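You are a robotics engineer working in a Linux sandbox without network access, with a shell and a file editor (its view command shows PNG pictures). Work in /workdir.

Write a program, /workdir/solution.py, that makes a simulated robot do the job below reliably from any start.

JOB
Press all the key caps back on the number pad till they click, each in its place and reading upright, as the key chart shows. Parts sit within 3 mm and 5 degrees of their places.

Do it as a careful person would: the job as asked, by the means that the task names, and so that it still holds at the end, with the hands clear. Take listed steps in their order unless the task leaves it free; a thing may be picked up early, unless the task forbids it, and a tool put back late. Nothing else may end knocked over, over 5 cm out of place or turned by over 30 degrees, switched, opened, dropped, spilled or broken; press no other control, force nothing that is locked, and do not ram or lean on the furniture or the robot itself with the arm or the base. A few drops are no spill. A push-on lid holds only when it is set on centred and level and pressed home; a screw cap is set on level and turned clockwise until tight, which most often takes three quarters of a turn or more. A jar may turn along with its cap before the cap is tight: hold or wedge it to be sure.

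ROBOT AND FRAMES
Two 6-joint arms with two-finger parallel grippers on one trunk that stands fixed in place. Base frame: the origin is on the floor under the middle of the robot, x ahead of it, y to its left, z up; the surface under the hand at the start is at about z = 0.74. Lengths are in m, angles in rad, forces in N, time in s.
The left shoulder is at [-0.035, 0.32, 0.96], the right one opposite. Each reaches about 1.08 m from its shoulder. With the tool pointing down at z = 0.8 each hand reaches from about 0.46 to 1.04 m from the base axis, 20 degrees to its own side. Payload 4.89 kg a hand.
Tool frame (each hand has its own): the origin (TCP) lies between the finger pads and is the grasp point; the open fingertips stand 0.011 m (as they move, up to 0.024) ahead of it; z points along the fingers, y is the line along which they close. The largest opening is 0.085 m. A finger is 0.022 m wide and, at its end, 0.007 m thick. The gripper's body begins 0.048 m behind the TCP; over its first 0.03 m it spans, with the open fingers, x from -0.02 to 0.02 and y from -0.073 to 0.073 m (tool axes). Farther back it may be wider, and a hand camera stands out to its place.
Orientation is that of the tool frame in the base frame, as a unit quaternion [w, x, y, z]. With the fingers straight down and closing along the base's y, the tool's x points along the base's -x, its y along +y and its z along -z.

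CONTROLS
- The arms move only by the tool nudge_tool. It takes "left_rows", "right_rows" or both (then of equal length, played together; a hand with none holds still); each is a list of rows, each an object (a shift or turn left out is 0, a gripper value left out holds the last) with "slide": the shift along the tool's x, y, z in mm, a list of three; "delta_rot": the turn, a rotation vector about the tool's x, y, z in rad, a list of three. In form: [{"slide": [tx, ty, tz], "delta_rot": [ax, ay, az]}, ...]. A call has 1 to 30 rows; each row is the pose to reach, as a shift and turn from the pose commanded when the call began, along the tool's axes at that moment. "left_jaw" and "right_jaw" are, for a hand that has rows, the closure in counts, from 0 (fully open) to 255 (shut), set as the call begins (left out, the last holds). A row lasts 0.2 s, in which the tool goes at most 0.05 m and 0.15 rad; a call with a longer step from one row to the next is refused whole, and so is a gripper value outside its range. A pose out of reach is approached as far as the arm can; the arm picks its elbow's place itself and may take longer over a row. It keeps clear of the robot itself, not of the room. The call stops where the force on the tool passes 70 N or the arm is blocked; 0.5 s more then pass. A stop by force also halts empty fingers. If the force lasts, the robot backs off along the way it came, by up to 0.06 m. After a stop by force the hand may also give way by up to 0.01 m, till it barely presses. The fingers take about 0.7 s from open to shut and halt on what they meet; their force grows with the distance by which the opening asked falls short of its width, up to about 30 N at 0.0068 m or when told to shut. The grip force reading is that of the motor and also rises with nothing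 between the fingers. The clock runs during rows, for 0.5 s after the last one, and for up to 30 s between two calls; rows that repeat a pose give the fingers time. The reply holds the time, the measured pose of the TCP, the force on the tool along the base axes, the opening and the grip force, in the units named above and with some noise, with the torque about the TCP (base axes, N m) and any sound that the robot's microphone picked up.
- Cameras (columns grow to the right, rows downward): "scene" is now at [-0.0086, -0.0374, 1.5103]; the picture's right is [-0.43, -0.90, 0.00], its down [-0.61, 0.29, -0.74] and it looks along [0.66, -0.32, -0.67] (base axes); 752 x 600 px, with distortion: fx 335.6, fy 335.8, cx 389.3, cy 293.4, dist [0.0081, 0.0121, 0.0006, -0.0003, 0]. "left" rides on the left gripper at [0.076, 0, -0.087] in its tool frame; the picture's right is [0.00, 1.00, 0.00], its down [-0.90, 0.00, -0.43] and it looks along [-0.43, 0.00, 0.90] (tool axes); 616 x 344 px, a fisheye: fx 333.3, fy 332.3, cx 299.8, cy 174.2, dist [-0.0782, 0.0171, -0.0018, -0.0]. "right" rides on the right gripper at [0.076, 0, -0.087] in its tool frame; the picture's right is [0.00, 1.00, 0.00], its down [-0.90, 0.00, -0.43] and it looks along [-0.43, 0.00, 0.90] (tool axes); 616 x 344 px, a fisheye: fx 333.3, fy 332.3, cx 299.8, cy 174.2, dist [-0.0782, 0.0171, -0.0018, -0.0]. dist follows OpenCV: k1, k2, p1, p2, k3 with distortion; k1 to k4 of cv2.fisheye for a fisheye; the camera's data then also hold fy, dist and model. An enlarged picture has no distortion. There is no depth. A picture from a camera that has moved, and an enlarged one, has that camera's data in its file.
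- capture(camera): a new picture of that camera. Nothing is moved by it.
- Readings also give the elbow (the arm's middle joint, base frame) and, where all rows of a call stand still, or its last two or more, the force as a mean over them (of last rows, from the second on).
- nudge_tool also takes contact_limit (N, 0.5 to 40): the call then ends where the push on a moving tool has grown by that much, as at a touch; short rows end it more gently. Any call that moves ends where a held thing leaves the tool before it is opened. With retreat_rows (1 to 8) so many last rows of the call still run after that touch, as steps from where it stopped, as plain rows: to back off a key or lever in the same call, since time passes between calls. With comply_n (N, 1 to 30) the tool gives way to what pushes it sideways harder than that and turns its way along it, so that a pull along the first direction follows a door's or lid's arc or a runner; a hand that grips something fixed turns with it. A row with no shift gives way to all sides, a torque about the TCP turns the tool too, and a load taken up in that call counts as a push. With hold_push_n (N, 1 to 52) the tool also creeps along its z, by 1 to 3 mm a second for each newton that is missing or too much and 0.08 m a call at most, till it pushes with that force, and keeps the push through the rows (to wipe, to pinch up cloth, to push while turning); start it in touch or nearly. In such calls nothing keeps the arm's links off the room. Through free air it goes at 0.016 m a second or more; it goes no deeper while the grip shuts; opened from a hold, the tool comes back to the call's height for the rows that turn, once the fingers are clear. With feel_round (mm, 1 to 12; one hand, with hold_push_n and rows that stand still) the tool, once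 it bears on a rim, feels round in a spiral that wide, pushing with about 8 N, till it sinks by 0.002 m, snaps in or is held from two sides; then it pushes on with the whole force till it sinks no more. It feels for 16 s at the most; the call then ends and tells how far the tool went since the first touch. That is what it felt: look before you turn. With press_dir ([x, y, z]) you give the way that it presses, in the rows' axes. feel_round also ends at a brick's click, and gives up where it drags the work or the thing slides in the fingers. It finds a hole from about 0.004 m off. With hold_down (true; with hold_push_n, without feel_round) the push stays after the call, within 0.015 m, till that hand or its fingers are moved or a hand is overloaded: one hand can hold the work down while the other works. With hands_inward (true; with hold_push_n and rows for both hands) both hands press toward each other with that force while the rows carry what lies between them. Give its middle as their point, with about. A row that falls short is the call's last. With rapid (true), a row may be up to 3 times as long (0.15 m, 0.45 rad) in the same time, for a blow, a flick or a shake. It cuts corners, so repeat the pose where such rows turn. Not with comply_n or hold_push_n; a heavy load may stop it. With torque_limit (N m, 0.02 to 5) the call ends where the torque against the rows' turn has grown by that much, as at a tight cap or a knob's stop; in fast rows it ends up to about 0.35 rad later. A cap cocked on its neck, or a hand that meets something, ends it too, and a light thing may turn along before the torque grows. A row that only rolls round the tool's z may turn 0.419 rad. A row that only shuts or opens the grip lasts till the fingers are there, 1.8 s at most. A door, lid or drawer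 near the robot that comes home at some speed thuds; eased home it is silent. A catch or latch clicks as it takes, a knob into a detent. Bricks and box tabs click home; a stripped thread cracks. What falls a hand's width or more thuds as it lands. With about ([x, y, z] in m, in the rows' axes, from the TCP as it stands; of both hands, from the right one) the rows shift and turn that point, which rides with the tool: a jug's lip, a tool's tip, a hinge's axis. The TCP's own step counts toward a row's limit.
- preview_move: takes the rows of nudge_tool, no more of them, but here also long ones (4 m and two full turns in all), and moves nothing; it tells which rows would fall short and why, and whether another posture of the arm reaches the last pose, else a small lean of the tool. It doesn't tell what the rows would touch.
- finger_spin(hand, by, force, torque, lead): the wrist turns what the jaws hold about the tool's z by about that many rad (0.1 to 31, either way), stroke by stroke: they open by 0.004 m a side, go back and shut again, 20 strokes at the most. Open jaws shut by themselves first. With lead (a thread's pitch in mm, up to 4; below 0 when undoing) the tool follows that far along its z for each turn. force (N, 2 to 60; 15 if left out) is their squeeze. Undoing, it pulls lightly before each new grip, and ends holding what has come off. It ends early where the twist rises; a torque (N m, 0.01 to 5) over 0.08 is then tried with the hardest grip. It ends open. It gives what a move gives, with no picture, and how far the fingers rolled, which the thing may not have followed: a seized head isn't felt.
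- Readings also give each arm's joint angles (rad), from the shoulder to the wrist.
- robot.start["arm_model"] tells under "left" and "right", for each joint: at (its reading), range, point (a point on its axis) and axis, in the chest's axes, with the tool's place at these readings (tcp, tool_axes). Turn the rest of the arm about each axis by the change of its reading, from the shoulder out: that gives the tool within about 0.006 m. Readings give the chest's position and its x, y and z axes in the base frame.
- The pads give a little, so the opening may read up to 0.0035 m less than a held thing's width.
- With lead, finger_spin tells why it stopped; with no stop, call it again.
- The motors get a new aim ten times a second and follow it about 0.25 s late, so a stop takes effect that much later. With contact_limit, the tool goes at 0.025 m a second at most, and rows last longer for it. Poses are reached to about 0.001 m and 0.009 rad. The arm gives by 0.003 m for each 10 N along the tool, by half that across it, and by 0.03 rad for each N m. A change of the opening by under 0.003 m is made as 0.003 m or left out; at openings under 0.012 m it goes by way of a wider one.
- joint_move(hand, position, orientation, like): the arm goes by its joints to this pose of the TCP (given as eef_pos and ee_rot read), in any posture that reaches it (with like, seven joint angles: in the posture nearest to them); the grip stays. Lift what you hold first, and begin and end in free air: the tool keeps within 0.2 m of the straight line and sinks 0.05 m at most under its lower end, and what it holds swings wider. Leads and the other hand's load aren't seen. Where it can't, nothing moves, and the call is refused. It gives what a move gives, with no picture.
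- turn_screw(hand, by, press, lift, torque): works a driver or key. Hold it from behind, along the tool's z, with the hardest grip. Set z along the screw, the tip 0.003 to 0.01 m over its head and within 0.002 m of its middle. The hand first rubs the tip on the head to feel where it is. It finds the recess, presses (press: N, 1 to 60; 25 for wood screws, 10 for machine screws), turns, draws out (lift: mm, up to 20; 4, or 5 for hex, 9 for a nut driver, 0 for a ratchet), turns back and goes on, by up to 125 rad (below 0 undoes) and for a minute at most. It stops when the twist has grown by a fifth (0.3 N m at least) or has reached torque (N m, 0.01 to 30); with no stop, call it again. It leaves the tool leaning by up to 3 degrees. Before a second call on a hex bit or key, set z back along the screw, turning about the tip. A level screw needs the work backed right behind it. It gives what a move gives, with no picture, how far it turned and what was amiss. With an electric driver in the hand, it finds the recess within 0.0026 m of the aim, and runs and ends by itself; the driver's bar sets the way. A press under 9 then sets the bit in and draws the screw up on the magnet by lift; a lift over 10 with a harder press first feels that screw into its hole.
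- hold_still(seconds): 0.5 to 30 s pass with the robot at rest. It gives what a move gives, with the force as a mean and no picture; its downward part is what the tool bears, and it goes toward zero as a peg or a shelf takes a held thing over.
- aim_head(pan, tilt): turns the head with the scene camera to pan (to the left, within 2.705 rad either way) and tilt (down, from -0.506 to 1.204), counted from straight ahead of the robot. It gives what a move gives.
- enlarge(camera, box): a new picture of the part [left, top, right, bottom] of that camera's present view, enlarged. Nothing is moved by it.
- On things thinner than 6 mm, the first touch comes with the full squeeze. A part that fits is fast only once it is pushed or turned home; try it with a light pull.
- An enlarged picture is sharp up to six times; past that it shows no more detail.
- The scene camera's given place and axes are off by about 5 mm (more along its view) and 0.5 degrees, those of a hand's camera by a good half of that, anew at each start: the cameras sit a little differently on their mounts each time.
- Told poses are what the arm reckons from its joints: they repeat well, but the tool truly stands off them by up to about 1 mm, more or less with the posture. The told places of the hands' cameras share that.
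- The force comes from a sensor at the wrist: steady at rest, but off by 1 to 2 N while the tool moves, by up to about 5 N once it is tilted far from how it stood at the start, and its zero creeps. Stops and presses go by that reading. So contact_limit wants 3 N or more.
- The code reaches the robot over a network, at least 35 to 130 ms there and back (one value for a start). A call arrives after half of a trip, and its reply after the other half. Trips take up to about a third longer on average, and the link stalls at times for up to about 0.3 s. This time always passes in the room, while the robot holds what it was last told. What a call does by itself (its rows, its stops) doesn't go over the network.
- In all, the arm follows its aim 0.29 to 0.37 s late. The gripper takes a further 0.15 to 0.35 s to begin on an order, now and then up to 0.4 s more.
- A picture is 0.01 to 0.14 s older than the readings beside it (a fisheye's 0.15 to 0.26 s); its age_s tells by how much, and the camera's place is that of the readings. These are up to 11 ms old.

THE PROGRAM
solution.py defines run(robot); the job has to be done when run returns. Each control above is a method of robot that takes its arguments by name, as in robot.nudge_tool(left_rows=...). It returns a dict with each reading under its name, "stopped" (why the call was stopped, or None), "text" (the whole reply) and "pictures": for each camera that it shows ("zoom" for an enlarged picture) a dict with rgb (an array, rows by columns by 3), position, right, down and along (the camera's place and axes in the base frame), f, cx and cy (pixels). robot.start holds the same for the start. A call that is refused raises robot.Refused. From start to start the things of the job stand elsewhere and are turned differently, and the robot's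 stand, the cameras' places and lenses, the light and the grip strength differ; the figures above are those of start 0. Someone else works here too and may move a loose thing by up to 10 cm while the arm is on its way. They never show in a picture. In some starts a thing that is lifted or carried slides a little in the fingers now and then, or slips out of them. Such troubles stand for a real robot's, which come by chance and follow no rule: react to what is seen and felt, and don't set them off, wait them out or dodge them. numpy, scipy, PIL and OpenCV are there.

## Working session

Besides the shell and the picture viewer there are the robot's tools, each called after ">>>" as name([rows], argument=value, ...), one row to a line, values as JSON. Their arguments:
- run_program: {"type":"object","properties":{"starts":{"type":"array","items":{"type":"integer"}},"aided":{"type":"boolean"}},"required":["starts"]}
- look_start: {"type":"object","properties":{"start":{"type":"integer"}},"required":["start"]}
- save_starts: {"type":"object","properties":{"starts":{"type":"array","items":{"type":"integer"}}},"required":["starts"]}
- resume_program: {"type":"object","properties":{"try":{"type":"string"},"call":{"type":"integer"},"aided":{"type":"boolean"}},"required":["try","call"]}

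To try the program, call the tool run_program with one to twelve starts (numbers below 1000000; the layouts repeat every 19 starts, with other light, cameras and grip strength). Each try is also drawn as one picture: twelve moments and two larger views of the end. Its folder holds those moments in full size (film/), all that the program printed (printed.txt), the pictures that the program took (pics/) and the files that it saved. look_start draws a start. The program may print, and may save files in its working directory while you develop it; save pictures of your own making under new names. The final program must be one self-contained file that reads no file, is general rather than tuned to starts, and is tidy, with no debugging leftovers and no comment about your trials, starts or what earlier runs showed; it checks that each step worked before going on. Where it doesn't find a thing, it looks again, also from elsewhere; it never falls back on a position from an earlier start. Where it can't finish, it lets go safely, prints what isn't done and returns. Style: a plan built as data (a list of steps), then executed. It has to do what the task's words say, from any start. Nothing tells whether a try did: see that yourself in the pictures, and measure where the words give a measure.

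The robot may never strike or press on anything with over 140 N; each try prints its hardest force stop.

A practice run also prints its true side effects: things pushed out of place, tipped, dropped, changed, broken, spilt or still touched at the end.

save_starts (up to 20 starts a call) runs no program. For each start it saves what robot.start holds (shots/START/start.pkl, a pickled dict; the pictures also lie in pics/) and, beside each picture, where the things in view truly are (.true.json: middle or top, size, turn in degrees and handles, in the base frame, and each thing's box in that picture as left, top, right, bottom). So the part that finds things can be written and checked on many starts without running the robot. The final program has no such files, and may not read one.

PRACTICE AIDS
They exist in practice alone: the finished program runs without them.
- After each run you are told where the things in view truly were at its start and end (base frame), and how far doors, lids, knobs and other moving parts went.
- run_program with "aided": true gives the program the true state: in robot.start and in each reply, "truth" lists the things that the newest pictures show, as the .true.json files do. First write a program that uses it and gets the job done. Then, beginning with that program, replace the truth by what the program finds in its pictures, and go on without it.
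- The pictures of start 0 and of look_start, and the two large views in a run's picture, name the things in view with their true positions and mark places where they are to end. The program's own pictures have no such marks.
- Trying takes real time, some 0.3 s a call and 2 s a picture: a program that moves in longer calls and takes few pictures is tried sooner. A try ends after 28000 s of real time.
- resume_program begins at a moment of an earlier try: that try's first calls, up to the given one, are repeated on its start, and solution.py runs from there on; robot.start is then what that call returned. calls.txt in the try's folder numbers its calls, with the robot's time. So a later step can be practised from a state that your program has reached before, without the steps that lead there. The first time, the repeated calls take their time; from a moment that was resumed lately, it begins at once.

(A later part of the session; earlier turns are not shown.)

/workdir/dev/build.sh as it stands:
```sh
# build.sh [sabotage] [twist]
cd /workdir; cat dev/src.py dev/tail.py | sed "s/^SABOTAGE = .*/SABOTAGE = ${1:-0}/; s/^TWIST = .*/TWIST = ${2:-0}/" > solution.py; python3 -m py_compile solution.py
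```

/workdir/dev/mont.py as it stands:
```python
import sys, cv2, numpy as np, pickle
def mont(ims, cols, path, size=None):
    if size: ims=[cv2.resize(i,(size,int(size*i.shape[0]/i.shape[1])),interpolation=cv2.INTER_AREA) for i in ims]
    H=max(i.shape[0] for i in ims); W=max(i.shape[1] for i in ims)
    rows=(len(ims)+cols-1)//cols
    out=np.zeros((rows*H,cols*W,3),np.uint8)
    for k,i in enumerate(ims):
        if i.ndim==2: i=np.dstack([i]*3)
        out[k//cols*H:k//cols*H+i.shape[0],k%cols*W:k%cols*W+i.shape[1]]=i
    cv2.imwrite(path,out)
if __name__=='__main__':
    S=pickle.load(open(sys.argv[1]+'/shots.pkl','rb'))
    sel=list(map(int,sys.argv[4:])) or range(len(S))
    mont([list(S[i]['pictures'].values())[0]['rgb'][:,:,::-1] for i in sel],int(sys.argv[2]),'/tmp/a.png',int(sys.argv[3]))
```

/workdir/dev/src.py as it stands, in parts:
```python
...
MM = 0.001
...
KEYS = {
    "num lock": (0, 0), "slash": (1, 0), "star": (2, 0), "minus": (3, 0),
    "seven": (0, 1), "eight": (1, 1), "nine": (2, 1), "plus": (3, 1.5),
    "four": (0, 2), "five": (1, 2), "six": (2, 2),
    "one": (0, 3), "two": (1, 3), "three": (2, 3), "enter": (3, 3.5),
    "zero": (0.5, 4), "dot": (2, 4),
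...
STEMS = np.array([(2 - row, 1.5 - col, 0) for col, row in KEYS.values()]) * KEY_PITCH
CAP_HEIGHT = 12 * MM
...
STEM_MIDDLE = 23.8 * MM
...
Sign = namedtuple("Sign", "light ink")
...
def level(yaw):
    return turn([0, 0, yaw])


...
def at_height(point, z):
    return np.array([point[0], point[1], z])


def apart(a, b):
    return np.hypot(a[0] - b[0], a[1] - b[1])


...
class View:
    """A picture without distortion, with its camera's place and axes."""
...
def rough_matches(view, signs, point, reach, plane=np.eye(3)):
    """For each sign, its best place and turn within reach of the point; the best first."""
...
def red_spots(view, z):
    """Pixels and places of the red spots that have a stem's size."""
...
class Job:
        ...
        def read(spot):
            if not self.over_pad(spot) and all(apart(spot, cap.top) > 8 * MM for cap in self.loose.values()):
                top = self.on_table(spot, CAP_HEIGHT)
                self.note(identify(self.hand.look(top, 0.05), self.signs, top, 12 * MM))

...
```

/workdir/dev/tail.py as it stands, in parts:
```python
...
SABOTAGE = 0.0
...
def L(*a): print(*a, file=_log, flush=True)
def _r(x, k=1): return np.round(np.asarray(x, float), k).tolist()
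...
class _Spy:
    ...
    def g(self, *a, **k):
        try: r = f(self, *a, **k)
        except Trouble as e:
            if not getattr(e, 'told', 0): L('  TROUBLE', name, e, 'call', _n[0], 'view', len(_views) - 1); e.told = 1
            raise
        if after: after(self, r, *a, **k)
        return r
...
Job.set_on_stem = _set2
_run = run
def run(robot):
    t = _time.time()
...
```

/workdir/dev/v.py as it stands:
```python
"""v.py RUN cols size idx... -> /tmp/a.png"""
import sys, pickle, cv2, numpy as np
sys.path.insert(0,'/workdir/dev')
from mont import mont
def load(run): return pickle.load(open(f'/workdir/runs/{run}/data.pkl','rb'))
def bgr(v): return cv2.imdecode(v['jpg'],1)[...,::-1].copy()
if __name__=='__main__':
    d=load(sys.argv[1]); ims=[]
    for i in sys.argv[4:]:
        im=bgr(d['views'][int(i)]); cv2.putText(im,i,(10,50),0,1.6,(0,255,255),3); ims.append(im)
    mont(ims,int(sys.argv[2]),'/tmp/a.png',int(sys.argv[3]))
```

```bash
cd /workdir; cat > dev/t11.py <<'E'
import sys,time; sys.path.insert(0,'/workdir/dev')
from src import *
from v import load
d=load('014_start104'); signs={k:Sign(*v) for k,v in d['signs'].items()}
def V(i):
    v=d['views'][i]; return View(cv2.imdecode(v['jpg'],1),v['f'],v['centre'],v['place'],v['axes']),v
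tiles=[i for i,v in enumerate(d['views']) if v['half']==0.15]
print(tiles[:25])
view,v=V(tiles[2]); print(v['point'])
for i in (tiles[11],tiles[12],tiles[13],tiles[14],tiles[15]):
  view,v=V(i)
  if apart(v['point'],d['pad'])>0.01: continue
  for n in KEYS:
    t=time.time(); p=at_height(v['point'],d['table']+CAP_HEIGHT)
    c=rough_matches(view,{n:signs[n]},p,0.13)[0]; print(n,np.round((c.top-d['pad'])[:2]*1000),round(c.match,2),round(time.time()-t,1))
E
python3 dev/t11.py; grep "^('" runs/014_start104/log.txt | awk -F"'tilt'" '{print $1}' | head -24 | tr '\n' ' '
```

```text
[0, 1, 11, 12, 16, 20, 22, 23, 25, 31, 36, 38, 39, 41, 44, 47, 48, 49, 50, 52, 53, 54, 58, 62, 66]
[ 0.31773994 -0.81922499  0.7458    ]
num lock [100. 109.] 0.54 1.3
slash [-80.  77.] 0.95 0.9
star [-119.   29.] 0.88 0.9
minus [-119.   29.] 0.92 1.0
seven [  7. -94.] 0.95 1.2
eight [  6. -94.] 0.69 1.1
nine [  7. -94.] 0.72 1.1
plus [103. 108.] 0.8 1.1
four [  7. -95.] 0.69 1.1
five [60.  7.] 0.75 1.1
six [  6. -94.] 0.71 1.3
one [  7. -95.] 0.8 1.2
two [  6. -94.] 0.84 1.3
three [  7. -94.] 0.76 1.3
enter [128.   5.] 0.87 1.3
zero [  7. -95.] 0.67 1.2
dot [60. 30.] 0.63 1.2
('num lock', [600.0, -194.0, 752.0],  ('slash', [579.0, -362.0, 752.0],  ('star', [609.0, -242.0, 752.0],  ('minus', [539.0, -410.0, 752.0],  ('seven', [665.0, -534.0, 752.0],  ('seven', [594.0, -548.0, 752.0],  ('eight', [406.0, -481.0, 752.0],  ('eight', [527.0, -441.0, 752.0],  ('nine', [491.0, -327.0, 752.0],  ('plus', [762.0, -332.0, 752.0],  ('four', [486.0, -513.0, 752.0],  ('four', [543.0, -340.0, 752.0],  ('five', [482.0, -428.0, 752.0],  ('six', [632.0, -605.0, 752.0],  ('one', [638.0, -298.0, 752.0],  ('one', [641.0, -380.0, 752.0],  ('one', [518.0, -439.0, 752.0],  ('two', [442.0, -284.0, 752.0],  ('three', [566.0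, -296.0, 752.0],  ('three', [522.0, -436.0, 752.0],  ('enter', [786.0, -435.0, 752.0],  ('enter', [522.0, -433.0, 752.0],  ('zero', [811.0, -713.0, 752.0],  ('dot', [784.0, -644.0, 752.0],  
```

```bash
cd /workdir; python3 - <<'E'
t=open('dev/tail.py').read()
t=t.replace("_run = run\n",'''_cp = Job.chart_pictures
def _cp2(self):
    hand_only = SABOTAGE and self.rng.random() < 0.5
    for k, rgb in enumerate(_cp(self)):
        if not hand_only or rgb.shape[0] == rgb.shape[1] == 616: L('chart try', k, rgb.shape); yield rgb
Job.chart_pictures = _cp2
_bring = Job.bring
def _bring2(self, name):
    if SABOTAGE and name == 'five' and 'moved' not in self.dropped and self.rng.random() < 0.5:
        self.dropped.add('moved'); d = self.rng.uniform(-0.04, 0.0, 3) * [1, 1, 0]; a = self.rng.uniform(-0.3, 0.3)
        self.pad = self.pad + d; self.pad_yaw += a; L('  SABOTAGE pad belief', _r(d * 1000), round(a, 2))
    return _bring(self, name)
Job.bring = _bring2
_run = run
''')
open('dev/tail.py','w').write(t)
E
sh dev/build.sh 0.2 0.1
```

```text
(no output)
```

>>> run_program(starts=[106,107,108,109])

```text
start 106: the program ran to its end; ended at 1158 s after 723 calls; force stops 0; side effects: none; picture: runs/015_start106/film.png
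truly, at the start (base frame, m): num lock key cap middle [0.54, -0.27, 0.746], turned -162.0 degrees; slash key cap middle [0.41, -0.679, 0.746], turned -53.0 degrees; star key cap middle [0.353, -0.337, 0.746], turned -178.0 degrees; minus key cap middle [0.632, -0.2, 0.746], turned 159.0 degrees; seven key cap middle [0.46, -0.443, 0.746], turned 44.0 degrees; eight key cap middle [0.583, -0.562, 0.746], turned -19.0 degrees; nine key cap middle [0.385, -0.465, 0.746], turned -120.0 degrees; plus key cap middle [0.611, -0.255, 0.746], turned 22.0 degrees; four key cap middle [0.693, -0.721, 0.746], turned 81.0 degrees; five key cap middle [0.651, -0.558, 0.746], turned 150.0 degrees; six key cap middle [0.434, -0.525, 0.746], turned -74.0 degrees; one key cap middle [0.594, -0.324, 0.746], turned -67.0 degrees; two key cap middle [0.564, -0.229, 0.746], turned -81.0 degrees; three key cap middle [0.679, -0.364, 0.746], turned 82.0 degrees; enter key cap middle [0.725, -0.331, 0.746], turned -35.0 degrees; zero key cap middle [0.519, -0.536, 0.746], turned -100.0 degrees
truly, at the end (base frame, m): num lock key cap middle [0.648, -0.411, 0.767], turned -90.0 degrees; slash key cap middle [0.648, -0.43, 0.767], turned -90.0 degrees; star key cap middle [0.648, -0.449, 0.767], turned -90.0 degrees; minus key cap middle [0.648, -0.468, 0.767], turned -90.0 degrees; seven key cap middle [0.629, -0.411, 0.767], turned -90.0 degrees; eight key cap middle [0.629, -0.43, 0.767], turned -90.0 degrees; nine key cap middle [0.629, -0.449, 0.767], turned -91.0 degrees; plus key cap middle [0.619, -0.468, 0.767], turned -89.0 degrees; four key cap middle [0.61, -0.411, 0.767], turned -91.0 degrees; five key cap middle [0.61, -0.43, 0.767], turned -90.0 degrees; six key cap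 middle [0.61, -0.449, 0.767], turned -92.0 degrees; one key cap middle [0.591, -0.411, 0.767], turned -90.0 degrees; two key cap middle [0.591, -0.43, 0.767], turned -90.0 degrees; three key cap middle [0.591, -0.449, 0.767], turned -92.0 degrees; enter key cap middle [0.581, -0.468, 0.767], turned -90.0 degrees; zero key cap middle [0.572, -0.421, 0.767], turned -90.0 degrees
All key caps are pressed home.

start 107: the program ran to its end; ended at 2321 s after 1278 calls; force stops 0; side effects: none; picture: runs/015_start107/film.png
truly, at the start (base frame, m): num lock key cap middle [0.766, -0.248, 0.746], turned -163.0 degrees; slash key cap middle [0.564, -0.594, 0.746], turned 121.0 degrees; star key cap middle [0.854, -0.566, 0.746], turned -154.0 degrees; minus key cap middle [0.861, -0.23, 0.746], turned -18.0 degrees; seven key cap middle [0.726, -0.341, 0.746], turned -90.0 degrees; eight key cap middle [0.678, -0.522, 0.746], turned 47.0 degrees; nine key cap middle [0.756, -0.544, 0.746], turned -87.0 degrees; plus key cap middle [0.578, -0.255, 0.746], turned -30.0 degrees; four key cap middle [0.779, -0.636, 0.746], turned -134.0 degrees; five key cap middle [0.893, -0.43, 0.746], turned 124.0 degrees; six key cap middle [0.719, -0.573, 0.746], turned 65.0 degrees; one key cap middle [0.844, -0.356, 0.746], turned -176.0 degrees; two key cap middle [0.66, -0.223, 0.746], turned 131.0 degrees; three key cap middle [0.634, -0.619, 0.746], turned -16.0 degrees; enter key cap middle [0.699, -0.29, 0.746], turned -112.0 degrees; zero key cap middle [0.654, -0.465, 0.746], turned -24.0 degrees
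truly, at the end (base frame, m): num lock key cap middle [0.796, -0.411, 0.767], turned -90.0 degrees; slash key cap middle [0.796, -0.43, 0.767], turned -91.0 degrees; star key cap middle [0.796, -0.449, 0.767], turned -90.0 degrees; minus key cap middle [0.796, -0.468, 0.767], turned -89.0 degrees; seven key cap middle [0.777, -0.411, 0.767], turned -90.0 degrees; eight key cap middle [0.777, -0.43, 0.767], turned -89.0 degrees; nine key cap middle [0.777, -0.449, 0.767], turned -90.0 degrees; plus key cap middle [0.768, -0.468, 0.767], turned -89.0 degrees; four key cap middle [0.758, -0.411, 0.767], turned -89.0 degrees; five key cap middle [0.758, -0.43, 0.767], turned -90.0 degrees; six key cap middle [0.758, -0.449, 0.767], turned -89.0 degrees; one key cap middle [0.739, -0.411, 0.767], turned -90.0 degrees; two key cap middle [0.739, -0.43, 0.767], turned -90.0 degrees; three key cap middle [0.739, -0.449, 0.767], turned -90.0 degrees; enter key cap middle [0.73, -0.468, 0.767], turned -89.0 degrees; zero key cap middle [0.64, -0.456, 0.746], turned -93.0 degrees
test cut

start 108: the program ran to its end; ended at 1728 s after 1065 calls; force stops 0; side effects: none; picture: runs/015_start108/film.png
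truly, at the start (base frame, m): num lock key cap middle [0.492, -0.298, 0.746], turned 10.0 degrees; slash key cap middle [0.545, -0.626, 0.746], turned -137.0 degrees; star key cap middle [0.457, -0.213, 0.746], turned -122.0 degrees; minus key cap middle [0.706, -0.581, 0.746], turned -141.0 degrees; seven key cap middle [0.766, -0.683, 0.746], turned 172.0 degrees; eight key cap middle [0.529, -0.439, 0.746], turned 57.0 degrees; nine key cap middle [0.495, -0.363, 0.746], turned 103.0 degrees; plus key cap middle [0.766, -0.417, 0.746], turned 153.0 degrees; four key cap middle [0.556, -0.726, 0.746], turned 136.0 degrees; five key cap middle [0.746, -0.524, 0.746], turned -47.0 degrees; six key cap middle [0.659, -0.58, 0.746], turned 55.0 degrees; one key cap middle [0.635, -0.337, 0.746], turned 39.0 degrees; two key cap middle [0.553, -0.327, 0.746], turned -158.0 degrees; three key cap middle [0.623, -0.286, 0.746], turned 69.0 degrees; enter key cap middle [0.758, -0.344, 0.746], turned -102.0 degrees; zero key cap middle [0.677, -0.641, 0.746], turned -58.0 degrees
truly, at the end (base frame, m): num lock key cap middle [0.698, -0.411, 0.767], turned -89.0 degrees; slash key cap middle [0.698, -0.43, 0.767], turned -90.0 degrees; star key cap middle [0.699, -0.449, 0.767], turned -88.0 degrees; minus key cap middle [0.699, -0.468, 0.767], turned -94.0 degrees; seven key cap middle [0.679, -0.411, 0.767], turned -90.0 degrees; eight key cap middle [0.679, -0.43, 0.767], turned -90.0 degrees; nine key cap middle [0.68, -0.449, 0.767], turned -90.0 degrees; plus key cap middle [0.67, -0.468, 0.767], turned -89.0 degrees; four key cap middle [0.66, -0.411, 0.767], turned -88.0 degrees; five key cap middle [0.66, -0.43, 0.767], turned -90.0 degrees; six key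 cap middle [0.661, -0.449, 0.767], turned -89.0 degrees; one key cap middle [0.641, -0.411, 0.767], turned -90.0 degrees; two key cap middle [0.641, -0.43, 0.767], turned -89.0 degrees; three key cap middle [0.642, -0.449, 0.767], turned -90.0 degrees; enter key cap middle [0.632, -0.468, 0.767], turned -89.0 degrees; zero key cap middle [0.622, -0.421, 0.767], turned -90.0 degrees
All key caps are pressed home.

start 109: the program ran to its end; ended at 1419 s after 823 calls; force stops 0; side effects: none; picture: runs/015_start109/film.png
truly, at the start (base frame, m): num lock key cap middle [0.497, -0.224, 0.746], turned -6.0 degrees; slash key cap middle [0.829, -0.741, 0.746], turned 15.0 degrees; star key cap middle [0.737, -0.299, 0.746], turned -59.0 degrees; minus key cap middle [0.511, -0.566, 0.746], turned 163.0 degrees; seven key cap middle [0.846, -0.596, 0.746], turned -65.0 degrees; eight key cap middle [0.654, -0.581, 0.746], turned -105.0 degrees; nine key cap middle [0.51, -0.461, 0.746], turned 51.0 degrees; plus key cap middle [0.606, -0.328, 0.746], turned -99.0 degrees; four key cap middle [0.58, -0.492, 0.746], turned 141.0 degrees; five key cap middle [0.771, -0.515, 0.746], turned -130.0 degrees; six key cap middle [0.797, -0.25, 0.746], turned -2.0 degrees; one key cap middle [0.791, -0.302, 0.746], turned 154.0 degrees; two key cap middle [0.739, -0.244, 0.746], turned -45.0 degrees; three key cap middle [0.807, -0.566, 0.746], turned 72.0 degrees; enter key cap middle [0.685, -0.214, 0.746], turned 13.0 degrees; zero key cap middle [0.557, -0.379, 0.746], turned 124.0 degrees
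truly, at the end (base frame, m): num lock key cap middle [0.746, -0.411, 0.767], turned -90.0 degrees; slash key cap middle [0.746, -0.43, 0.767], turned -90.0 degrees; star key cap middle [0.746, -0.449, 0.767], turned -91.0 degrees; minus key cap middle [0.746, -0.468, 0.767], turned -90.0 degrees; seven key cap middle [0.727, -0.411, 0.767], turned -91.0 degrees; eight key cap middle [0.727, -0.43, 0.767], turned -91.0 degrees; nine key cap middle [0.727, -0.449, 0.767], turned -90.0 degrees; plus key cap middle [0.718, -0.468, 0.767], turned -89.0 degrees; four key cap middle [0.708, -0.411, 0.767], turned -90.0 degrees; five key cap middle [0.708, -0.43, 0.767], turned -91.0 degrees; six key cap middle [0.708, -0.449, 0.767], turned -89.0 degrees; one key cap middle [0.689, -0.411, 0.767], turned -90.0 degrees; two key cap middle [0.689, -0.43, 0.767], turned -90.0 degrees; three key cap middle [0.689, -0.449, 0.767], turned -91.0 degrees; enter key cap middle [0.68, -0.468, 0.767], turned -90.0 degrees; zero key cap middle [0.67, -0.421, 0.767], turned -88.0 degrees
All key caps are pressed home.
```

```bash
cd /workdir; for r in 106 107; do echo == $r; grep -vE "^\('|  take|  held|  pressed|  rest -?[0-2]\.|  pad \[.*hidden \[\] undone \[\]|  firm" runs/015_start$r/log.txt | cut -c1-150; grep "  pad \[" runs/015_start$r/log.txt | awk '{printf "%s%s%s ", $2,$3,$4}'; echo; done
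```

```text
== 106
chart try 6 (616, 616, 3)
    ! 24 ['stopped in row 10 : the force on the tool changed by as much'] [0.4849, -0.4041, 0.7641] [0.0, 0.0, 0.5]
pad [608.2, -439.9, 764.2] -0.1 table 740.4 mount [77.5, -3.2, -91.5] call 46
still [-0.1, -0.1, 0.0, -0.3, 0.0, 0.0, 0.0, -0.1]
survey 17 0.97 call 116
  SABOTAGE twist -4.2
  SABOTAGE twist 7.7
  SABOTAGE pad belief [-13.7, -5.3, -0.0] -0.01
  SABOTAGE drop
  TROUBLE carry it slipped out of the fingers call 364 view 87
  pad [0.6, 0.13] -0.06 hidden ['enter'] undone [] clock 540 view 91
  rest None view 92
  pad [0.22, 0.12] -0.06 hidden ['enter'] undone [] clock 546 view 93
  pad changes [[580.0, -459.0]]
  examine [580.0, -459.0] ('dot', [580.0, -464.0, 765.0], 'tilt', 139.0, 'hd', -87.0, 0.72) call 390 view 97
  examine [468.0, -440.0] ('dot', [468.0, -432.0, 748.0], 'tilt', 93.0, 'hd', 4.0, 0.64) call 415 view 102
  examine [463.0, -399.0] ('dot', [463.0, -400.0, 752.0], 'tilt', 2.0, 'hd', -94.0, 0.58) call 440 view 107
  SABOTAGE twist 7.1
  SABOTAGE drop
  TROUBLE carry it slipped out of the fingers call 509 view 116
  rest None view 118
  new things (0, 0) [[571.0, -292.0], [775.0, -607.0], [778.0, -255.0], [785.0, -636.0]] call 526
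  examine [571.0, -292.0] ('dot', [577.0, -285.0, 748.0], 'tilt', 96.0, 'hd', 171.0, 0.54) call 535 view 128
  examine [468.0, -440.0] ('dot', [469.0, -439.0, 752.0], 'tilt', 4.0, 'hd', -92.0, 0.54) call 561 view 133
    ! 685 ['stopped in row 3 : the held thing left the tool; the command'] [0.571, -0.4209, 0.7976] [1.4, -0.2, 0.7]
  squared [0.022, 0.0182, 0.027, 0.027]
  SABOTAGE twist -8.9
final yaw [0.6, 0.6, 0.3, 0.1, 0.1, 0.4, -0.2, 0.8, -0.9, 0.7, -1.9, 0.5, 0.5, -1.4, 0.1, 0.7, 0.9] match 0.97
real time 612
[0.2,0.23]0.03 [-0.2,-0.38]0.02 [0.28,0.09]-0.05 [0.0,0.12]-0.05 [0.0,-0.06]-0.0 [0.06,-0.13]0.03 [-0.08,-0.09]0.01 [0.25,-0.0]0.03 [0.53,0.01]0.09 [0.56,0.06]0.0 [0.6,0.13]-0.06 [0.22,0.12]-0.06 [0.18,0.02]0.07 [0.21,-0.33]-0.02 [0.12,0.11]-0.05 [0.19,-0.07]0.0 [0.07,-0.23]-0.04 [0.42,0.23]0.07 [0.31,0.18]-0.0 [0.62,-0.18]-0.05 [1.48,0.14]-0.21 [1.69,-0.18]-0.18 
== 107
chart try 0 (599, 752, 3)
chart try 1 (599, 752, 3)
chart try 2 (599, 752, 3)
chart try 3 (599, 752, 3)
    ! 17 ['stopped in row 10 : the force on the tool changed by as much'] [0.6176, -0.4378, 0.7637] [0.2, -0.2, 0.6]
pad [757.9, -439.2, 763.8] 0.13 table 740.0 mount [83.0, 4.3, -87.9] call 39
still [0.4, 0.4, 0.4, 0.6, 0.5, 0.6, 0.3, 0.4]
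survey 17 0.96 call 114
  SABOTAGE twist -7.5
  SABOTAGE drop
  TROUBLE carry it slipped out of the fingers call 331 view 87
  rest None view 89
  pad changes [[847.0, -352.0]]
  new things (0, 0) [[735.0, -556.0]] call 345
  examine [735.0, -556.0] ('dot', [743.0, -558.0, 748.0], 'tilt', 96.0, 'hd', -147.0, 0.56) call 354 view 96
  examine [612.0, -433.0] ('dot', [612.0, -438.0, 752.0], 'tilt', 2.0, 'hd', -5.0, 0.56) call 379 view 101
  SABOTAGE drop
  TROUBLE carry it slipped out of the fingers call 421 view 106
  pad [0.32, -0.14] 0.12 hidden ['star', 'eight'] undone ['eight', 'star'] clock 645 view 107
  rest None view 108
  pad [0.24, -0.22] 0.06 hidden ['star', 'eight'] undone ['eight', 'star'] clock 652 view 109
  pad changes [[792.0, -441.0]]
  examine [792.0, -441.0] ('dot', [785.0, -439.0, 785.0], 'tilt', 1.0, 'hd', 160.0, 0.53) call 440 view 113
  examine [611.0, -434.0] ('dot', [611.0, -434.0, 752.0], 'tilt', 4.0, 'hd', 0.0, 0.54) call 467 view 118
  SABOTAGE drop
  TROUBLE carry it slipped out of the fingers call 541 view 127
  rest None view 129
  pad changes [[823.0, -368.0], [748.0, -388.0]]
  examine [612.0, -433.0] ('dot', [610.0, -433.0, 752.0], 'tilt', 4.0, 'hd', -89.0, 0.56) call 583 view 138
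  TROUBLE bring there was no room to take it call 583 view 138
  SABOTAGE drop
  TROUBLE carry it slipped out of the fingers call 656 view 148
  rest None view 150
  new things (0, 0) [[762.0, -591.0], [964.0, -277.0]] call 672
  examine [762.0, -591.0] ('dot', [762.0, -591.0, 740.0], 'tilt', 178.0, 'hd', 105.0, 0.66) call 681 view 159
  examine [610.0, -435.0] ('dot', [610.0, -434.0, 748.0], 'tilt', 95.0, 'hd', -42.0, 0.62) call 710 view 164
  examine [628.0, -402.0] ('dot', [628.0, -404.0, 753.0], 'tilt', 3.0, 'hd', 91.0, 0.56) call 735 view 169
    ! 797 ['stopped in row 5 : the held thing left the tool; the command'] [0.6836, -0.4456, 0.8125] [-1.5, 0.5, 0.0]
  TROUBLE carry it slipped out of the fingers call 797 view 178
  rest None view 180
  new things (0, 0) [[683.0, -472.0]] call 812
  SABOTAGE drop
  TROUBLE carry it slipped out of the fingers call 826 view 185
  rest None view 187
  pad changes [[693.0, -423.0]]
  new things (0, 0) [[688.0, -439.0]] call 840
  examine [619.0, -439.0] ('zero', [619.0, -439.0, 752.0], 'tilt', 1.0, 'hd', 88.0, 0.57) call 868 view 196
  TROUBLE bring there was no room to take it call 868 view 196
    ! 882 ['stopped in row 15 : the held thing left the tool; the comman'] [0.7196, -0.4207, 0.8115] [-0.8, 0.1, 0.1]
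  TROUBLE carry it slipped out of the fingers call 882 view 198
  rest None view 200
  pad changes [[692.0, -436.0]]
  new things (0, 0) [[680.0, -432.0]] call 897
  examine [680.0, -432.0] ('zero', [676.0, -432.0, 741.0], 'tilt', 179.0, 'hd', -174.0, 0.69) call 906 view 208
    ! 914 ['stopped in row 6 : the force on the tool changed by as much '] [0.6758, -0.4318, 0.7713] [-1.3, 0.2, 0.3]
  examine [619.0, -440.0] ('zero', [619.0, -427.0, 740.0], 'tilt', 178.0, 'hd', 180.0, 0.7) call 931 view 213
  examine [578.0, -449.0] ('zero', [577.0, -438.0, 740.0], 'tilt', 178.0, 'hd', 0.0, 0.7) call 956 view 218
  examine [623.0, -440.0] ('zero', [622.0, -423.0, 740.0], 'tilt', 178.0, 'hd', -180.0, 0.7) call 981 view 223
  examine [581.0, -445.0] ('zero', [581.0, -431.0, 740.0], 'tilt', 178.0, 'hd', 1.0, 0.71) call 1006 view 228
  examine [628.0, -440.0] ('zero', [626.0, -423.0, 740.0], 'tilt', 180.0, 'hd', -178.0, 0.7) call 1031 view 233
  TROUBLE put_right it could not be stood on its foot call 1031 view 233
  rest None view 235
  new things (0, 0) [[632.0, -424.0]] call 1045
  examine [632.0, -424.0] ('zero', [627.0, -423.0, 740.0], 'tilt', 174.0, 'hd', -179.0, 0.7) call 1054 view 242
  examine [586.0, -446.0] ('zero', [586.0, -434.0, 740.0], 'tilt', 179.0, 'hd', 180.0, 0.72) call 1079 view 247
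  examine [632.0, -440.0] ('zero', [632.0, -427.0, 740.0], 'tilt', 178.0, 'hd', 0.0, 0.71) call 1104 view 252
  examine [590.0, -440.0] ('zero', [590.0, -430.0, 741.0], 'tilt', 178.0, 'hd', -1.0, 0.71) call 1129 view 257
  examine [635.0, -440.0] ('zero', [635.0, -428.0, 740.0], 'tilt', 179.0, 'hd', -0.0, 0.69) call 1154 view 262
  examine [594.0, -440.0] ('zero', [593.0, -426.0, 740.0], 'tilt', 178.0, 'hd', -1.0, 0.72) call 1179 view 267
  TROUBLE put_right it could not be stood on its foot call 1179 view 267
  rest None view 269
  new things (-0.17, 0) [[591.0, -427.0]] call 1194
  examine [591.0, -427.0] ('zero', [593.0, -426.0, 740.0], 'tilt', 179.0, 'hd', -0.0, 0.68) call 1203 view 277
  examine [638.0, -454.0] ('zero', [638.0, -442.0, 740.0], 'tilt', 178.0, 'hd', -1.0, 0.7) call 1228 view 282
  examine [596.0, -437.0] ('zero', [595.0, -428.0, 740.0], 'tilt', 179.0, 'hd', 180.0, 0.72) call 1253 view 287
  examine [638.0, -466.0] ('zero', [640.0, -456.0, 740.0], 'tilt', 180.0, 'hd', -3.0, 0.68) call 1278 view 292
OUT OF TEST TIME
real time 1302
[0.43,-0.18]0.02 [0.23,-0.17]-0.01 [0.36,0.05]0.01 [0.26,0.2]-0.02 [0.05,0.03]0.02 [-0.05,0.19]-0.0 [0.31,-0.26]-0.01 [0.59,-0.2]0.05 [0.44,-0.13]0.03 [0.48,-0.23]0.12 [0.34,-0.18]0.02 [0.56,0.06]0.08 [0.32,-0.14]0.12 [0.24,-0.22]0.06 [0.65,-0.39]0.04 [0.29,-0.05]0.0 [0.61,-0.02]0.02 [0.2,-0.21]0.0 [0.54,-0.52]0.11 [0.05,-0.29]0.08 [0.03,-0.25]0.06 [0.19,-0.34]-0.06 [0.64,-0.18]-0.01 [1.36,-0.8]0.04 [0.46,-0.37]0.12 [0.49,-0.53]0.11 [0.56,-0.42]0.07 [0.35,-0.12]0.01 [0.57,-0.07]0.03 [0.32,-0.3]0.07 [0.52,-0.34]0.16 [0.6,-0.35]0.16 [0.37,-0.22]0.06 [0.42,-0.44]0.08 [0.5,-0.38]0.1 [0.4,-0.25]0.08 
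```

```bash
cd /workdir; for r in 108 109; do echo == $r; grep -vE "^\('|  take|  held|  pressed|  rest -?[0-2]\.|  pad \[.*hidden \[\] undone \[\]|  firm" runs/015_start$r/log.txt | cut -c1-150; grep "  pad \[" runs/015_start$r/log.txt | awk '{printf "%s%s%s ", $2,$3,$4}'; echo; done; grep -A9 "call 906" runs/015_start107/log.txt | cut -c1-130; grep -B12 -A12 "'minus'" runs/015_start108/log.txt | grep -A12 "'minus'" | cut -c1-120 | head -30
```

```text
== 108
chart try 0 (599, 752, 3)
    ! 12 ['stopped in row 12 : the force on the tool changed by as much'] [0.4846, -0.4335, 0.763] [0.4, 0.4, 0.4]
pad [657.9, -439.2, 763.1] 0.07 table 739.3 mount [78.6, 0.1, -89.0] call 34
still [-0.2, -0.1, 0.0, -0.1, -0.1, -0.1, -0.2, 0.0]
survey 17 0.96 call 112
  SABOTAGE twist 9.9
    ! 214 ['heard: snap', 'stopped in row 5 : the force on the tool changed by as much '] [0.6964, -0.4668, 0.7967] [0.4, 0.4, 0.2]
  TROUBLE set_on_stem it did not go onto its stem call 214 view 71
  pad [-0.18, 0.16] 0.04 hidden ['minus'] undone [] clock 286 view 72
  rest -4.4 view 73
  squared [0.0212, 0.0133, 0.0212, 0.0212]
  rest -4.5 view 74
  squared [0.0212, 0.0133, 0.0212, 0.0212]
  rest -4.4 view 75
  squared [0.0212, 0.0133, 0.0212, 0.0212]
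  rest -4.4 view 76
  SABOTAGE drop
  TROUBLE carry it slipped out of the fingers call 295 view 82
  pad [-0.14, -0.16] 0.02 hidden ['three'] undone [] clock 404 view 83
  rest None view 84
  pad [-0.1, -0.24] 0.03 hidden ['three'] undone [] clock 411 view 85
  pad changes [[747.0, -352.0], [747.0, -526.0], [629.0, -451.0]]
  examine [629.0, -451.0] ('dot', [632.0, -448.0, 775.0], 'tilt', 22.0, 'hd', 88.0, 0.7) call 314 view 89
  TROUBLE take the hand could not get over it call 319 view 90
  pad [0.24, -0.1] 0.08 hidden ['three'] undone [] clock 454 view 91
  rest None view 92
  pad [-0.37, -0.01] 0.05 hidden ['three'] undone [] clock 460 view 93
  pad changes [[747.0, -352.0], [747.0, -526.0], [629.0, -451.0]]
  examine [629.0, -451.0] ('dot', [632.0, -448.0, 775.0], 'tilt', 22.0, 'hd', 87.0, 0.67) call 338 view 97
  TROUBLE take the hand could not get over it call 343 view 98
  pad [0.05, -0.11] -0.03 hidden ['three'] undone [] clock 502 view 99
  rest None view 100
  pad [-0.13, -0.13] -0.03 hidden ['three'] undone [] clock 509 view 101
  pad changes [[747.0, -352.0], [747.0, -526.0], [629.0, -451.0]]
  examine [629.0, -451.0] ('dot', [632.0, -448.0, 775.0], 'tilt', 21.0, 'hd', 87.0, 0.7) call 362 view 105
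  TROUBLE take the hand could not get over it call 367 view 106
  pad [0.22, 0.08] 0.12 hidden ['three'] undone [] clock 551 view 107
  rest None view 108
  pad [0.02, -0.09] 0.04 hidden ['three'] undone [] clock 557 view 109
  pad changes [[747.0, -352.0], [747.0, -526.0], [629.0, -450.0]]
  examine [629.0, -450.0] ('dot', [632.0, -448.0, 774.0], 'tilt', 24.0, 'hd', 88.0, 0.67) call 386 view 113
  examine [518.0, -439.0] ('dot', [518.0, -441.0, 751.0], 'tilt', 4.0, 'hd', -179.0, 0.56) call 411 view 118
  SABOTAGE twist -9.3
    ! 453 ['stopped in row 4 : the force on the tool changed by as much '] [0.6774, -0.4501, 0.7988] [0.1, 0.8, 0.8]
  TROUBLE set_on_stem it did not go onto its stem call 453 view 124
    ! 457 ['stopped in row 8 : the force on the tool changed by as much '] [0.4954, -0.3627, 0.7717] [0.5, 0.7, 0.8]
  rest None view 126
  pad changes [[747.0, -352.0], [747.0, -526.0]]
  SABOTAGE twist -5.6
  SABOTAGE pad belief [-32.1, -6.1, -0.0] -0.21
    ! 563 ['stopped in row 4 : the force on the tool changed by as much '] [0.6279, -0.4353, 0.7998] [0.7, 1.0, 0.4]
  TROUBLE set_on_stem it did not go onto its stem call 563 view 143
  rest None view 148
  new things (0, 0) [[836.0, -640.0]] call 591
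  SABOTAGE drop
  TROUBLE carry it slipped out of the fingers call 657 view 161
  rest None view 163
  new things (0, 0) [[634.0, -335.0]] call 672
  examine [634.0, -335.0] ('dot', [637.0, -335.0, 747.0], 'tilt', 92.0, 'hd', 15.0, 0.58) call 681 view 171
  examine [518.0, -439.0] ('dot', [517.0, -442.0, 751.0], 'tilt', 0.0, 'hd', 5.0, 0.59) call 706 view 176
  SABOTAGE drop
  TROUBLE carry it slipped out of the fingers call 745 view 181
  rest None view 183
  pad changes [[626.0, -439.0]]
  examine [626.0, -439.0] ('dot', [620.0, -437.0, 768.0], 'tilt', 99.0, 'hd', 81.0, 0.78) call 764 view 188
  examine [518.0, -439.0] ('dot', [517.0, -441.0, 752.0], 'tilt', 2.0, 'hd', 93.0, 0.58) call 789 view 193
  SABOTAGE drop
  TROUBLE carry it slipped out of the fingers call 829 view 198
  pad [-0.02, 0.08] 0.07 hidden ['one', 'two'] undone ['one', 'two'] clock 1356 view 199
  rest None view 200
  pad [0.4, -0.04] 0.13 hidden ['one', 'two'] undone ['one', 'two'] clock 1363 view 201
  pad changes [[641.0, -426.0]]
  examine [641.0, -426.0] ('dot', [637.0, -419.0, 786.0], 'tilt', 4.0, 'hd', -78.0, 0.5) call 848 view 205
    ! 862 ['stopped in row 7 : the force on the tool changed by as much '] [0.518, -0.4411, 0.7713] [0.9, 1.2, 0.3]
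  examine [518.0, -439.0] ('dot', [518.0, -439.0, 752.0], 'tilt', 3.0, 'hd', 91.0, 0.56) call 873 view 210
  SABOTAGE twist 6.3
  rest -4.5 view 213
    ! 897 ['stopped in row 3 : the held thing left the tool; the command'] [0.6397, -0.4487, 0.797] [0.3, 0.2, 2.3]
  squared [0.0216, 0.0127, 0.0212, 0.0208]
  rest 3.1 view 214
  squared [0.022, 0.0137, 0.0216, 0.0216]
  SABOTAGE drop
  TROUBLE carry it slipped out of the fingers call 963 view 221
  pad [2.35, 0.01] 0.48 hidden ['enter'] undone ['enter'] clock 1565 view 222
  rest None view 223
  pad [2.32, 0.1] 0.42 hidden ['enter'] undone ['enter'] clock 1572 view 224
  pad changes [[636.0, -473.0]]
  examine [636.0, -473.0] ('zero', [635.0, -470.0, 784.0], 'tilt', 1.0, 'hd', -176.0, 0.67) call 982 view 228
  examine [520.0, -439.0] ('zero', [520.0, -439.0, 752.0], 'tilt', 3.0, 'hd', -179.0, 0.61) call 1008 view 233
    ! 1052 ['stopped in row 5 : the force on the tool changed by as much '] [0.6226, -0.4492, 0.7964] [-0.4, 1.7, 0.4]
final yaw [0.6, -0.1, 1.5, -4.3, 0.3, -0.1, 0.0, 0.5, 2.0, -0.1, 1.2, -0.1, 0.8, 0.2, 0.5, 0.4, -1.4] match 0.96
real time 930
[-0.12,-0.08]0.03 [0.09,0.38]-0.04 [-0.74,-0.8]0.14 [-0.14,-0.09]-0.02 [-0.18,0.16]0.04 [-0.16,-0.08]0.04 [0.22,-0.46]0.06 [-0.14,-0.16]0.02 [-0.1,-0.24]0.03 [0.24,-0.1]0.08 [-0.37,-0.01]0.05 [0.05,-0.11]-0.03 [-0.13,-0.13]-0.03 [0.22,0.08]0.12 [0.02,-0.09]0.04 [0.35,-0.04]0.06 [-0.23,-0.23]0.05 [-0.22,0.01]0.03 [0.04,-0.19]0.14 [0.02,-0.18]0.17 [-0.25,0.05]0.11 [0.3,-0.13]0.1 [0.13,-0.2]0.11 [0.25,0.14]-0.02 [-0.03,0.15]0.07 [0.3,-0.02]0.05 [0.24,0.36]0.1 [0.04,0.1]0.02 [-0.44,-0.29]-0.16 [0.27,0.18]-0.02 [0.13,-0.29]0.11 [-0.02,0.08]0.07 [0.4,-0.04]0.13 [2.1,0.23]0.38 [2.34,0.07]0.45 [2.35,0.01]0.48 [2.32,0.1]0.42 [2.12,0.06]0.44 [2.34,0.11]0.43 
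== 109
chart try 6 (616, 616, 3)
    ! 24 ['stopped in row 9 : the force on the tool changed by as much '] [0.5682, -0.4417, 0.7638] [0.0, 0.4, 1.0]
pad [709.0, -439.6, 763.9] 0.09 table 740.1 mount [72.2, 2.3, -82.7] call 46
still [0.5, 0.5, 0.1, 0.4, 0.3, 0.2, 0.0, 0.1]
survey 17 0.98 call 119
  SABOTAGE drop
  TROUBLE carry it slipped out of the fingers call 158 view 58
  rest None view 60
  pad changes [[731.0, -511.0]]
  new things (0, 0) [[739.0, -523.0]] call 173
  examine [739.0, -523.0] ('dot', [739.0, -522.0, 740.0], 'tilt', 177.0, 'hd', 6.0, 0.56) call 182 view 68
  examine [569.0, -439.0] ('dot', [569.0, -439.0, 748.0], 'tilt', 95.0, 'hd', -179.0, 0.61) call 208 view 73
  examine [534.0, -421.0] ('dot', [534.0, -421.0, 752.0], 'tilt', 1.0, 'hd', 89.0, 0.59) call 233 view 78
  SABOTAGE twist 7.0
  SABOTAGE twist 5.9
  SABOTAGE drop
  TROUBLE carry it slipped out of the fingers call 428 view 107
  rest None view 109
  new things (0, 0) [[627.0, -450.0]] call 443
  examine [627.0, -450.0] ('dot', [628.0, -439.0, 748.0], 'tilt', 95.0, 'hd', -74.0, 0.62) call 452 view 117
  examine [569.0, -439.0] ('dot', [568.0, -443.0, 752.0], 'tilt', 2.0, 'hd', 97.0, 0.56) call 477 view 122
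  SABOTAGE pad belief [-6.8, -27.8, -0.0] 0.26
  examine [562.0, -468.0] ('dot', [563.0, -468.0, 752.0], 'tilt', 3.0, 'hd', -89.0, 0.54) call 530 view 132
  TROUBLE bring there was no room to take it call 530 view 132
  SABOTAGE drop
  TROUBLE carry it slipped out of the fingers call 686 view 157
  pad [0.32, -0.05] -0.0 hidden ['one', 'zero'] undone ['one'] clock 1170 view 158
  rest None view 159
  pad [0.17, 0.31] -0.09 hidden ['one', 'zero'] undone ['one'] clock 1178 view 160
  pad changes [[670.0, -415.0]]
  examine [670.0, -415.0] ('zero', [664.0, -411.0, 776.0], 'tilt', 34.0, 'hd', -107.0, 0.65) call 705 view 164
  examine [569.0, -439.0] ('zero', [568.0, -440.0, 752.0], 'tilt', 2.0, 'hd', -176.0, 0.68) call 730 view 169
  SABOTAGE twist -4.0
  rest 3.2 view 176
  squared [0.0403, 0.0323, 0.0403, 0.0403]
  squared [0.0403, 0.0323, 0.0403, 0.0403]
final yaw [-0.1, -0.2, -0.6, 0.1, -0.8, -0.7, -0.1, 0.6, -0.2, -0.7, 0.7, 0.6, 0.0, -0.4, 0.4, 2.4, 0.0] match 0.97
real time 733
[-0.07,0.13]-0.01 [0.06,0.15]-0.02 [0.12,0.32]0.01 [0.17,0.37]0.05 [0.04,0.11]0.05 [0.14,0.17]0.0 [0.09,0.2]0.04 [0.08,-0.0]-0.04 [0.29,-0.02]-0.0 [0.14,0.51]-0.0 [0.01,-0.01]0.03 [0.06,0.28]-0.02 [-0.03,0.3]0.09 [-0.05,-0.33]0.01 [0.12,-0.08]0.09 [0.26,0.15]-0.02 [-0.03,0.24]-0.06 [0.29,0.3]-0.05 [0.24,0.26]0.02 [0.19,0.19]-0.01 [0.32,-0.05]-0.0 [0.17,0.31]-0.09 [0.29,0.14]-0.03 [0.1,0.14]-0.06 [0.44,0.07]-0.07 
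  examine [680.0, -432.0] ('zero', [676.0, -432.0, 741.0], 'tilt', 179.0, 'hd', -174.0, 0.69) call 906 view 208
  firm [676.0, -432.0, 769.0] yaw -84.0 w 18.1 depth 7.0
    ! 914 ['stopped in row 6 : the force on the tool changed by as much '] [0.6758, -0.4318, 0.7713] [-1.3, 0.2, 0.3]
  take [-0.4, -0.1, 31.0] gap 0.018 yaw -84.0 lean [64.0, 115.0]
  examine [619.0, -440.0] ('zero', [619.0, -427.0, 740.0], 'tilt', 178.0, 'hd', 180.0, 0.7) call 931 view 213
  firm [619.0, -427.0, 769.0] yaw 90.0 w 18.1 depth 7.0
  take [0.4, -0.0, 29.5] gap 0.018 yaw 90.0 lean [64.0, 114.0]
  examine [578.0, -449.0] ('zero', [577.0, -438.0, 740.0], 'tilt', 178.0, 'hd', 0.0, 0.7) call 956 view 218
  firm [577.0, -438.0, 769.0] yaw -90.0 w 18.2 depth 7.0
  take [0.2, -0.2, 28.9] gap 0.018 yaw -90.0 lean [64.0, 116.0]
('minus', [706.0, -580.0, 751.0], 'tilt', 0.0, 'hd', -51.0, 0.99) call 202 view 70
  take [0.2, 0.0, 21.4] gap 0.0152 yaw -51.0 lean [0.0, 0.0]
  held [-0.1, 0.1, -0.0] 0.2 0.986 yaw 0.0 view 71
    ! 214 ['heard: snap', 'stopped in row 5 : the force on the tool changed by as much '] [0.6964, -0.4668, 0.7967] [0.4
  TROUBLE set_on_stem it did not go onto its stem call 214 view 71
  pad [-0.18, 0.16] 0.04 hidden ['minus'] undone [] clock 286 view 72
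  rest -4.4 view 73
  squared [0.0212, 0.0133, 0.0212, 0.0212]
  rest -4.5 view 74
  squared [0.0212, 0.0133, 0.0212, 0.0212]
  rest -4.4 view 75
  squared [0.0212, 0.0133, 0.0212, 0.0212]
  rest -4.4 view 76
  pressed [(-0.4, 17.8, False)]
  pad [-0.16, -0.08] 0.04 hidden [] undone [] clock 329 view 77
('seven', [766.0, -682.0, 751.0], 'tilt', 0.0, 'hd', -98.0, 0.99) call 254 view 78
  take [-0.1, -0.0, 20.6] gap 0.0152 yaw -98.0 lean [0.0, 0.0]
  held [-0.3, 0.3, 0.0] -0.8 0.96 yaw 0.0 view 79
```

```bash
cd /workdir; grep -A1 "call 314 \|call 338 \|call 362 \|call 386 " runs/015_start108/log.txt | grep firm; python3 - <<'E'
import sys; sys.path.insert(0,'dev')
from v import load
import numpy as np
d=load('015_start108')
for t in d['trace']:
    if 315<=t[0]<=321 or 341<=t[0]<=343 or 365<=t[0]<=367: print(t[0],np.round(t[1]*1000,1),np.round(t[2]*1000,1),round(np.degrees(t[4])),t[5],t[7],t[8])
import json,glob
f=sorted(glob.glob('runs/015_start108/pics/*zoom.json'))[20]; print(open(f).read()[:700])
print(d['views'][20]['tool'])
E
sed -n 318,320p runs/015_start108/calls.txt | cut -c1-400
```

```text
  firm [629.0, -449.0, 795.0] yaw 177.0 w 18.1 depth 7.0
  firm [635.0, -449.0, 795.0] yaw 177.0 w 18.1 depth 7.0
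  firm [623.0, -448.0, 795.0] yaw 177.0 w 18.1 depth 7.0
  firm [629.0, -448.0, 794.0] yaw -165.0 w 22.2 depth 7.0
315 [ 677.6 -451.4 1049.3] [ 677.6 -451.3 1049.1] 0 [-0.3, 0.6, -0.9] True {'lean': 0.0, 'gap': None, 'step': 0.02, 'rest': 0}
316 [ 494.5 -439.6 1049.3] [ 494.  -439.6 1048.9] 0 [0.1, 0.8, 0.0] True {'gap': 0.085, 'rest': 2}
318 [ 494.4 -439.6 1049.2] [ 494.1 -439.6 1049. ] 0 [0.3, 0.7, 0.0] True {'lean': 0.0, 'gap': np.float64(0.02512004478362189), 'rest': 2}
319 [ 628.6 -448.5 1049.2] [ 615.4 -446.5 1049.1] 159 [0.2, 0.4, 0.2] False {'gap': None, 'rest': 0}
320 [ 615.4 -446.5 1049.1] [ 615.4 -446.8 1049.2] 159 [-0.4, 0.5, -0.1] True {'lean': np.float64(0.0014867069553480459), 'gap': None, 'step': 0.02, 'rest': 0}
321 [ 662.4 -439.6 1049.1] [ 662.4 -439.4 1049.1] 0 [-0.5, 0.7, 0.1] True {'gap': 0.085, 'rest': 0}
342 [ 494.2 -439.5 1049.3] [ 494.2 -439.8 1049.2] 0 [0.3, 0.6, -0.1] True {'lean': 0.0, 'gap': np.float64(0.02514317732362619), 'rest': 2}
343 [ 634.7 -448.6 1049.3] [ 620.9 -447.3 1048.9] 159 [-0.1, 0.9, 0.0] False {'gap': None, 'rest': 0}
366 [ 494.4 -439.6 1049.2] [ 494.5 -440.3 1049. ] 0 [0.6, 1.0, 0.0] True {'lean': 0.0, 'gap': np.float64(0.02512983761022935), 'rest': 2}
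367 [ 622.8 -448.3 1049.2] [ 609.7 -446.3 1049.3] 158 [-0.3, 0.8, -0.4] False {'gap': None, 'rest': 0}
{"position": [0.2198, -0.2509, 1.1358], "right": [0.0004, 1.0, -0.0015], "down": [0.9037, 0.0003, 0.4282], "along": [0.4282, -0.0014, -0.9037], "f": 2297.9, "cx": 116.9, "cy": 69.6, "age_s": 0.246}
(array([ 0.2961, -0.2501,  1.0494]), array([[-0.999998,  0.      , -0.002   ],
       [ 0.      ,  1.      ,  0.      ],
       [ 0.002   ,  0.      , -0.999998]]))
318 441.2 s nudge_tool
319 446.3 s nudge_tool
320 447.1 s nudge_tool
```

```bash
cd /workdir; cat > dev/t12.py <<'E'
import sys,json,glob; sys.path.insert(0,'/workdir/dev')
from src import *
from v import load
import pickle
print(pickle.load(open('shots/0/start.pkl','rb'))['arm_model']['right']['range'])
for run in ('015_start108','015_start109','015_start106'):
  d=load(run); fs=sorted(glob.glob(f'runs/{run}/pics/*zoom.json'),key=lambda f:int(f.split('/')[-1].split('_')[0]))
  J=[json.load(open(f)) for f in fs]
  J=[j for j in J if j['position'][2]<1.4]
  print(len(J),len(d['views']))
  rel=[Rotation.from_matrix(v['tool'][1].T@np.array([j[k] for k in('right','down','along')]).T) for v,j in zip(d['views'],J)]
  M=Rotation.concatenate(rel).mean()
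  print('rel scatter mrad',np.round(np.std([(r*M.inv()).as_rotvec() for r in rel],0)*1000,2))
  out=[]
  for v,j in zip(d['views'],J):
    if v['half']!=0.075: continue
    rgb=cv2.imdecode(v['jpg'],1); row=[]
    for mode in (0,1):
      A=v['tool'][1] if mode==0 else Rotation.from_matrix(np.array([j[k] for k in('right','down','along')]).T).as_matrix()@M.inv().as_matrix()
      view=View(rgb,v['f'],v['centre'],v['tool'][0]+A@d['mount'][0],A@d['mount'][1])
      sp=red_spots(view,d['table']+STEM_MIDDLE)[1]; g=d['pad']+STEMS@level(d['pad_yaw']).T
      dd=(sp[:,None]-g[None]); k=np.linalg.norm(dd[...,:2],axis=2)<4*MM
      if k.sum()<5: break
      row+=list(np.median(dd[k],0)[:2]*1000)
    if len(row)==4: out.append(row)
  out=np.array(out); print('std quat',np.round(out.std(0)[:2],2),'std told',np.round(out.std(0)[2:],2),'mean',np.round(out.mean(0),2),len(out))
E
python3 dev/t12.py
```

```text
[[-2.96706, 2.96706], [-1.65806, 1.95477], [0.0, 0.0], [0.03491, 2.86234], [-1.15192, 4.76475], [-2.96706, 2.96706], [-3.05433, 3.05433]]
242 242
rel scatter mrad [0.93 0.85 0.72]
std quat [0.23 0.24] std told [0.24 0.24] mean [-2.35 -0.11 -2.36 -0.15] 31
184 184
rel scatter mrad [0.73 0.76 0.76]
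std quat [0.1  0.19] std told [0.1  0.16] mean [-0.35  0.06 -0.36  0.06] 19
159 159
rel scatter mrad [0.76 0.83 0.74]
std quat [0.19 0.17] std told [0.18 0.17] mean [-1.53  0.11 -1.58  0.04] 18
```

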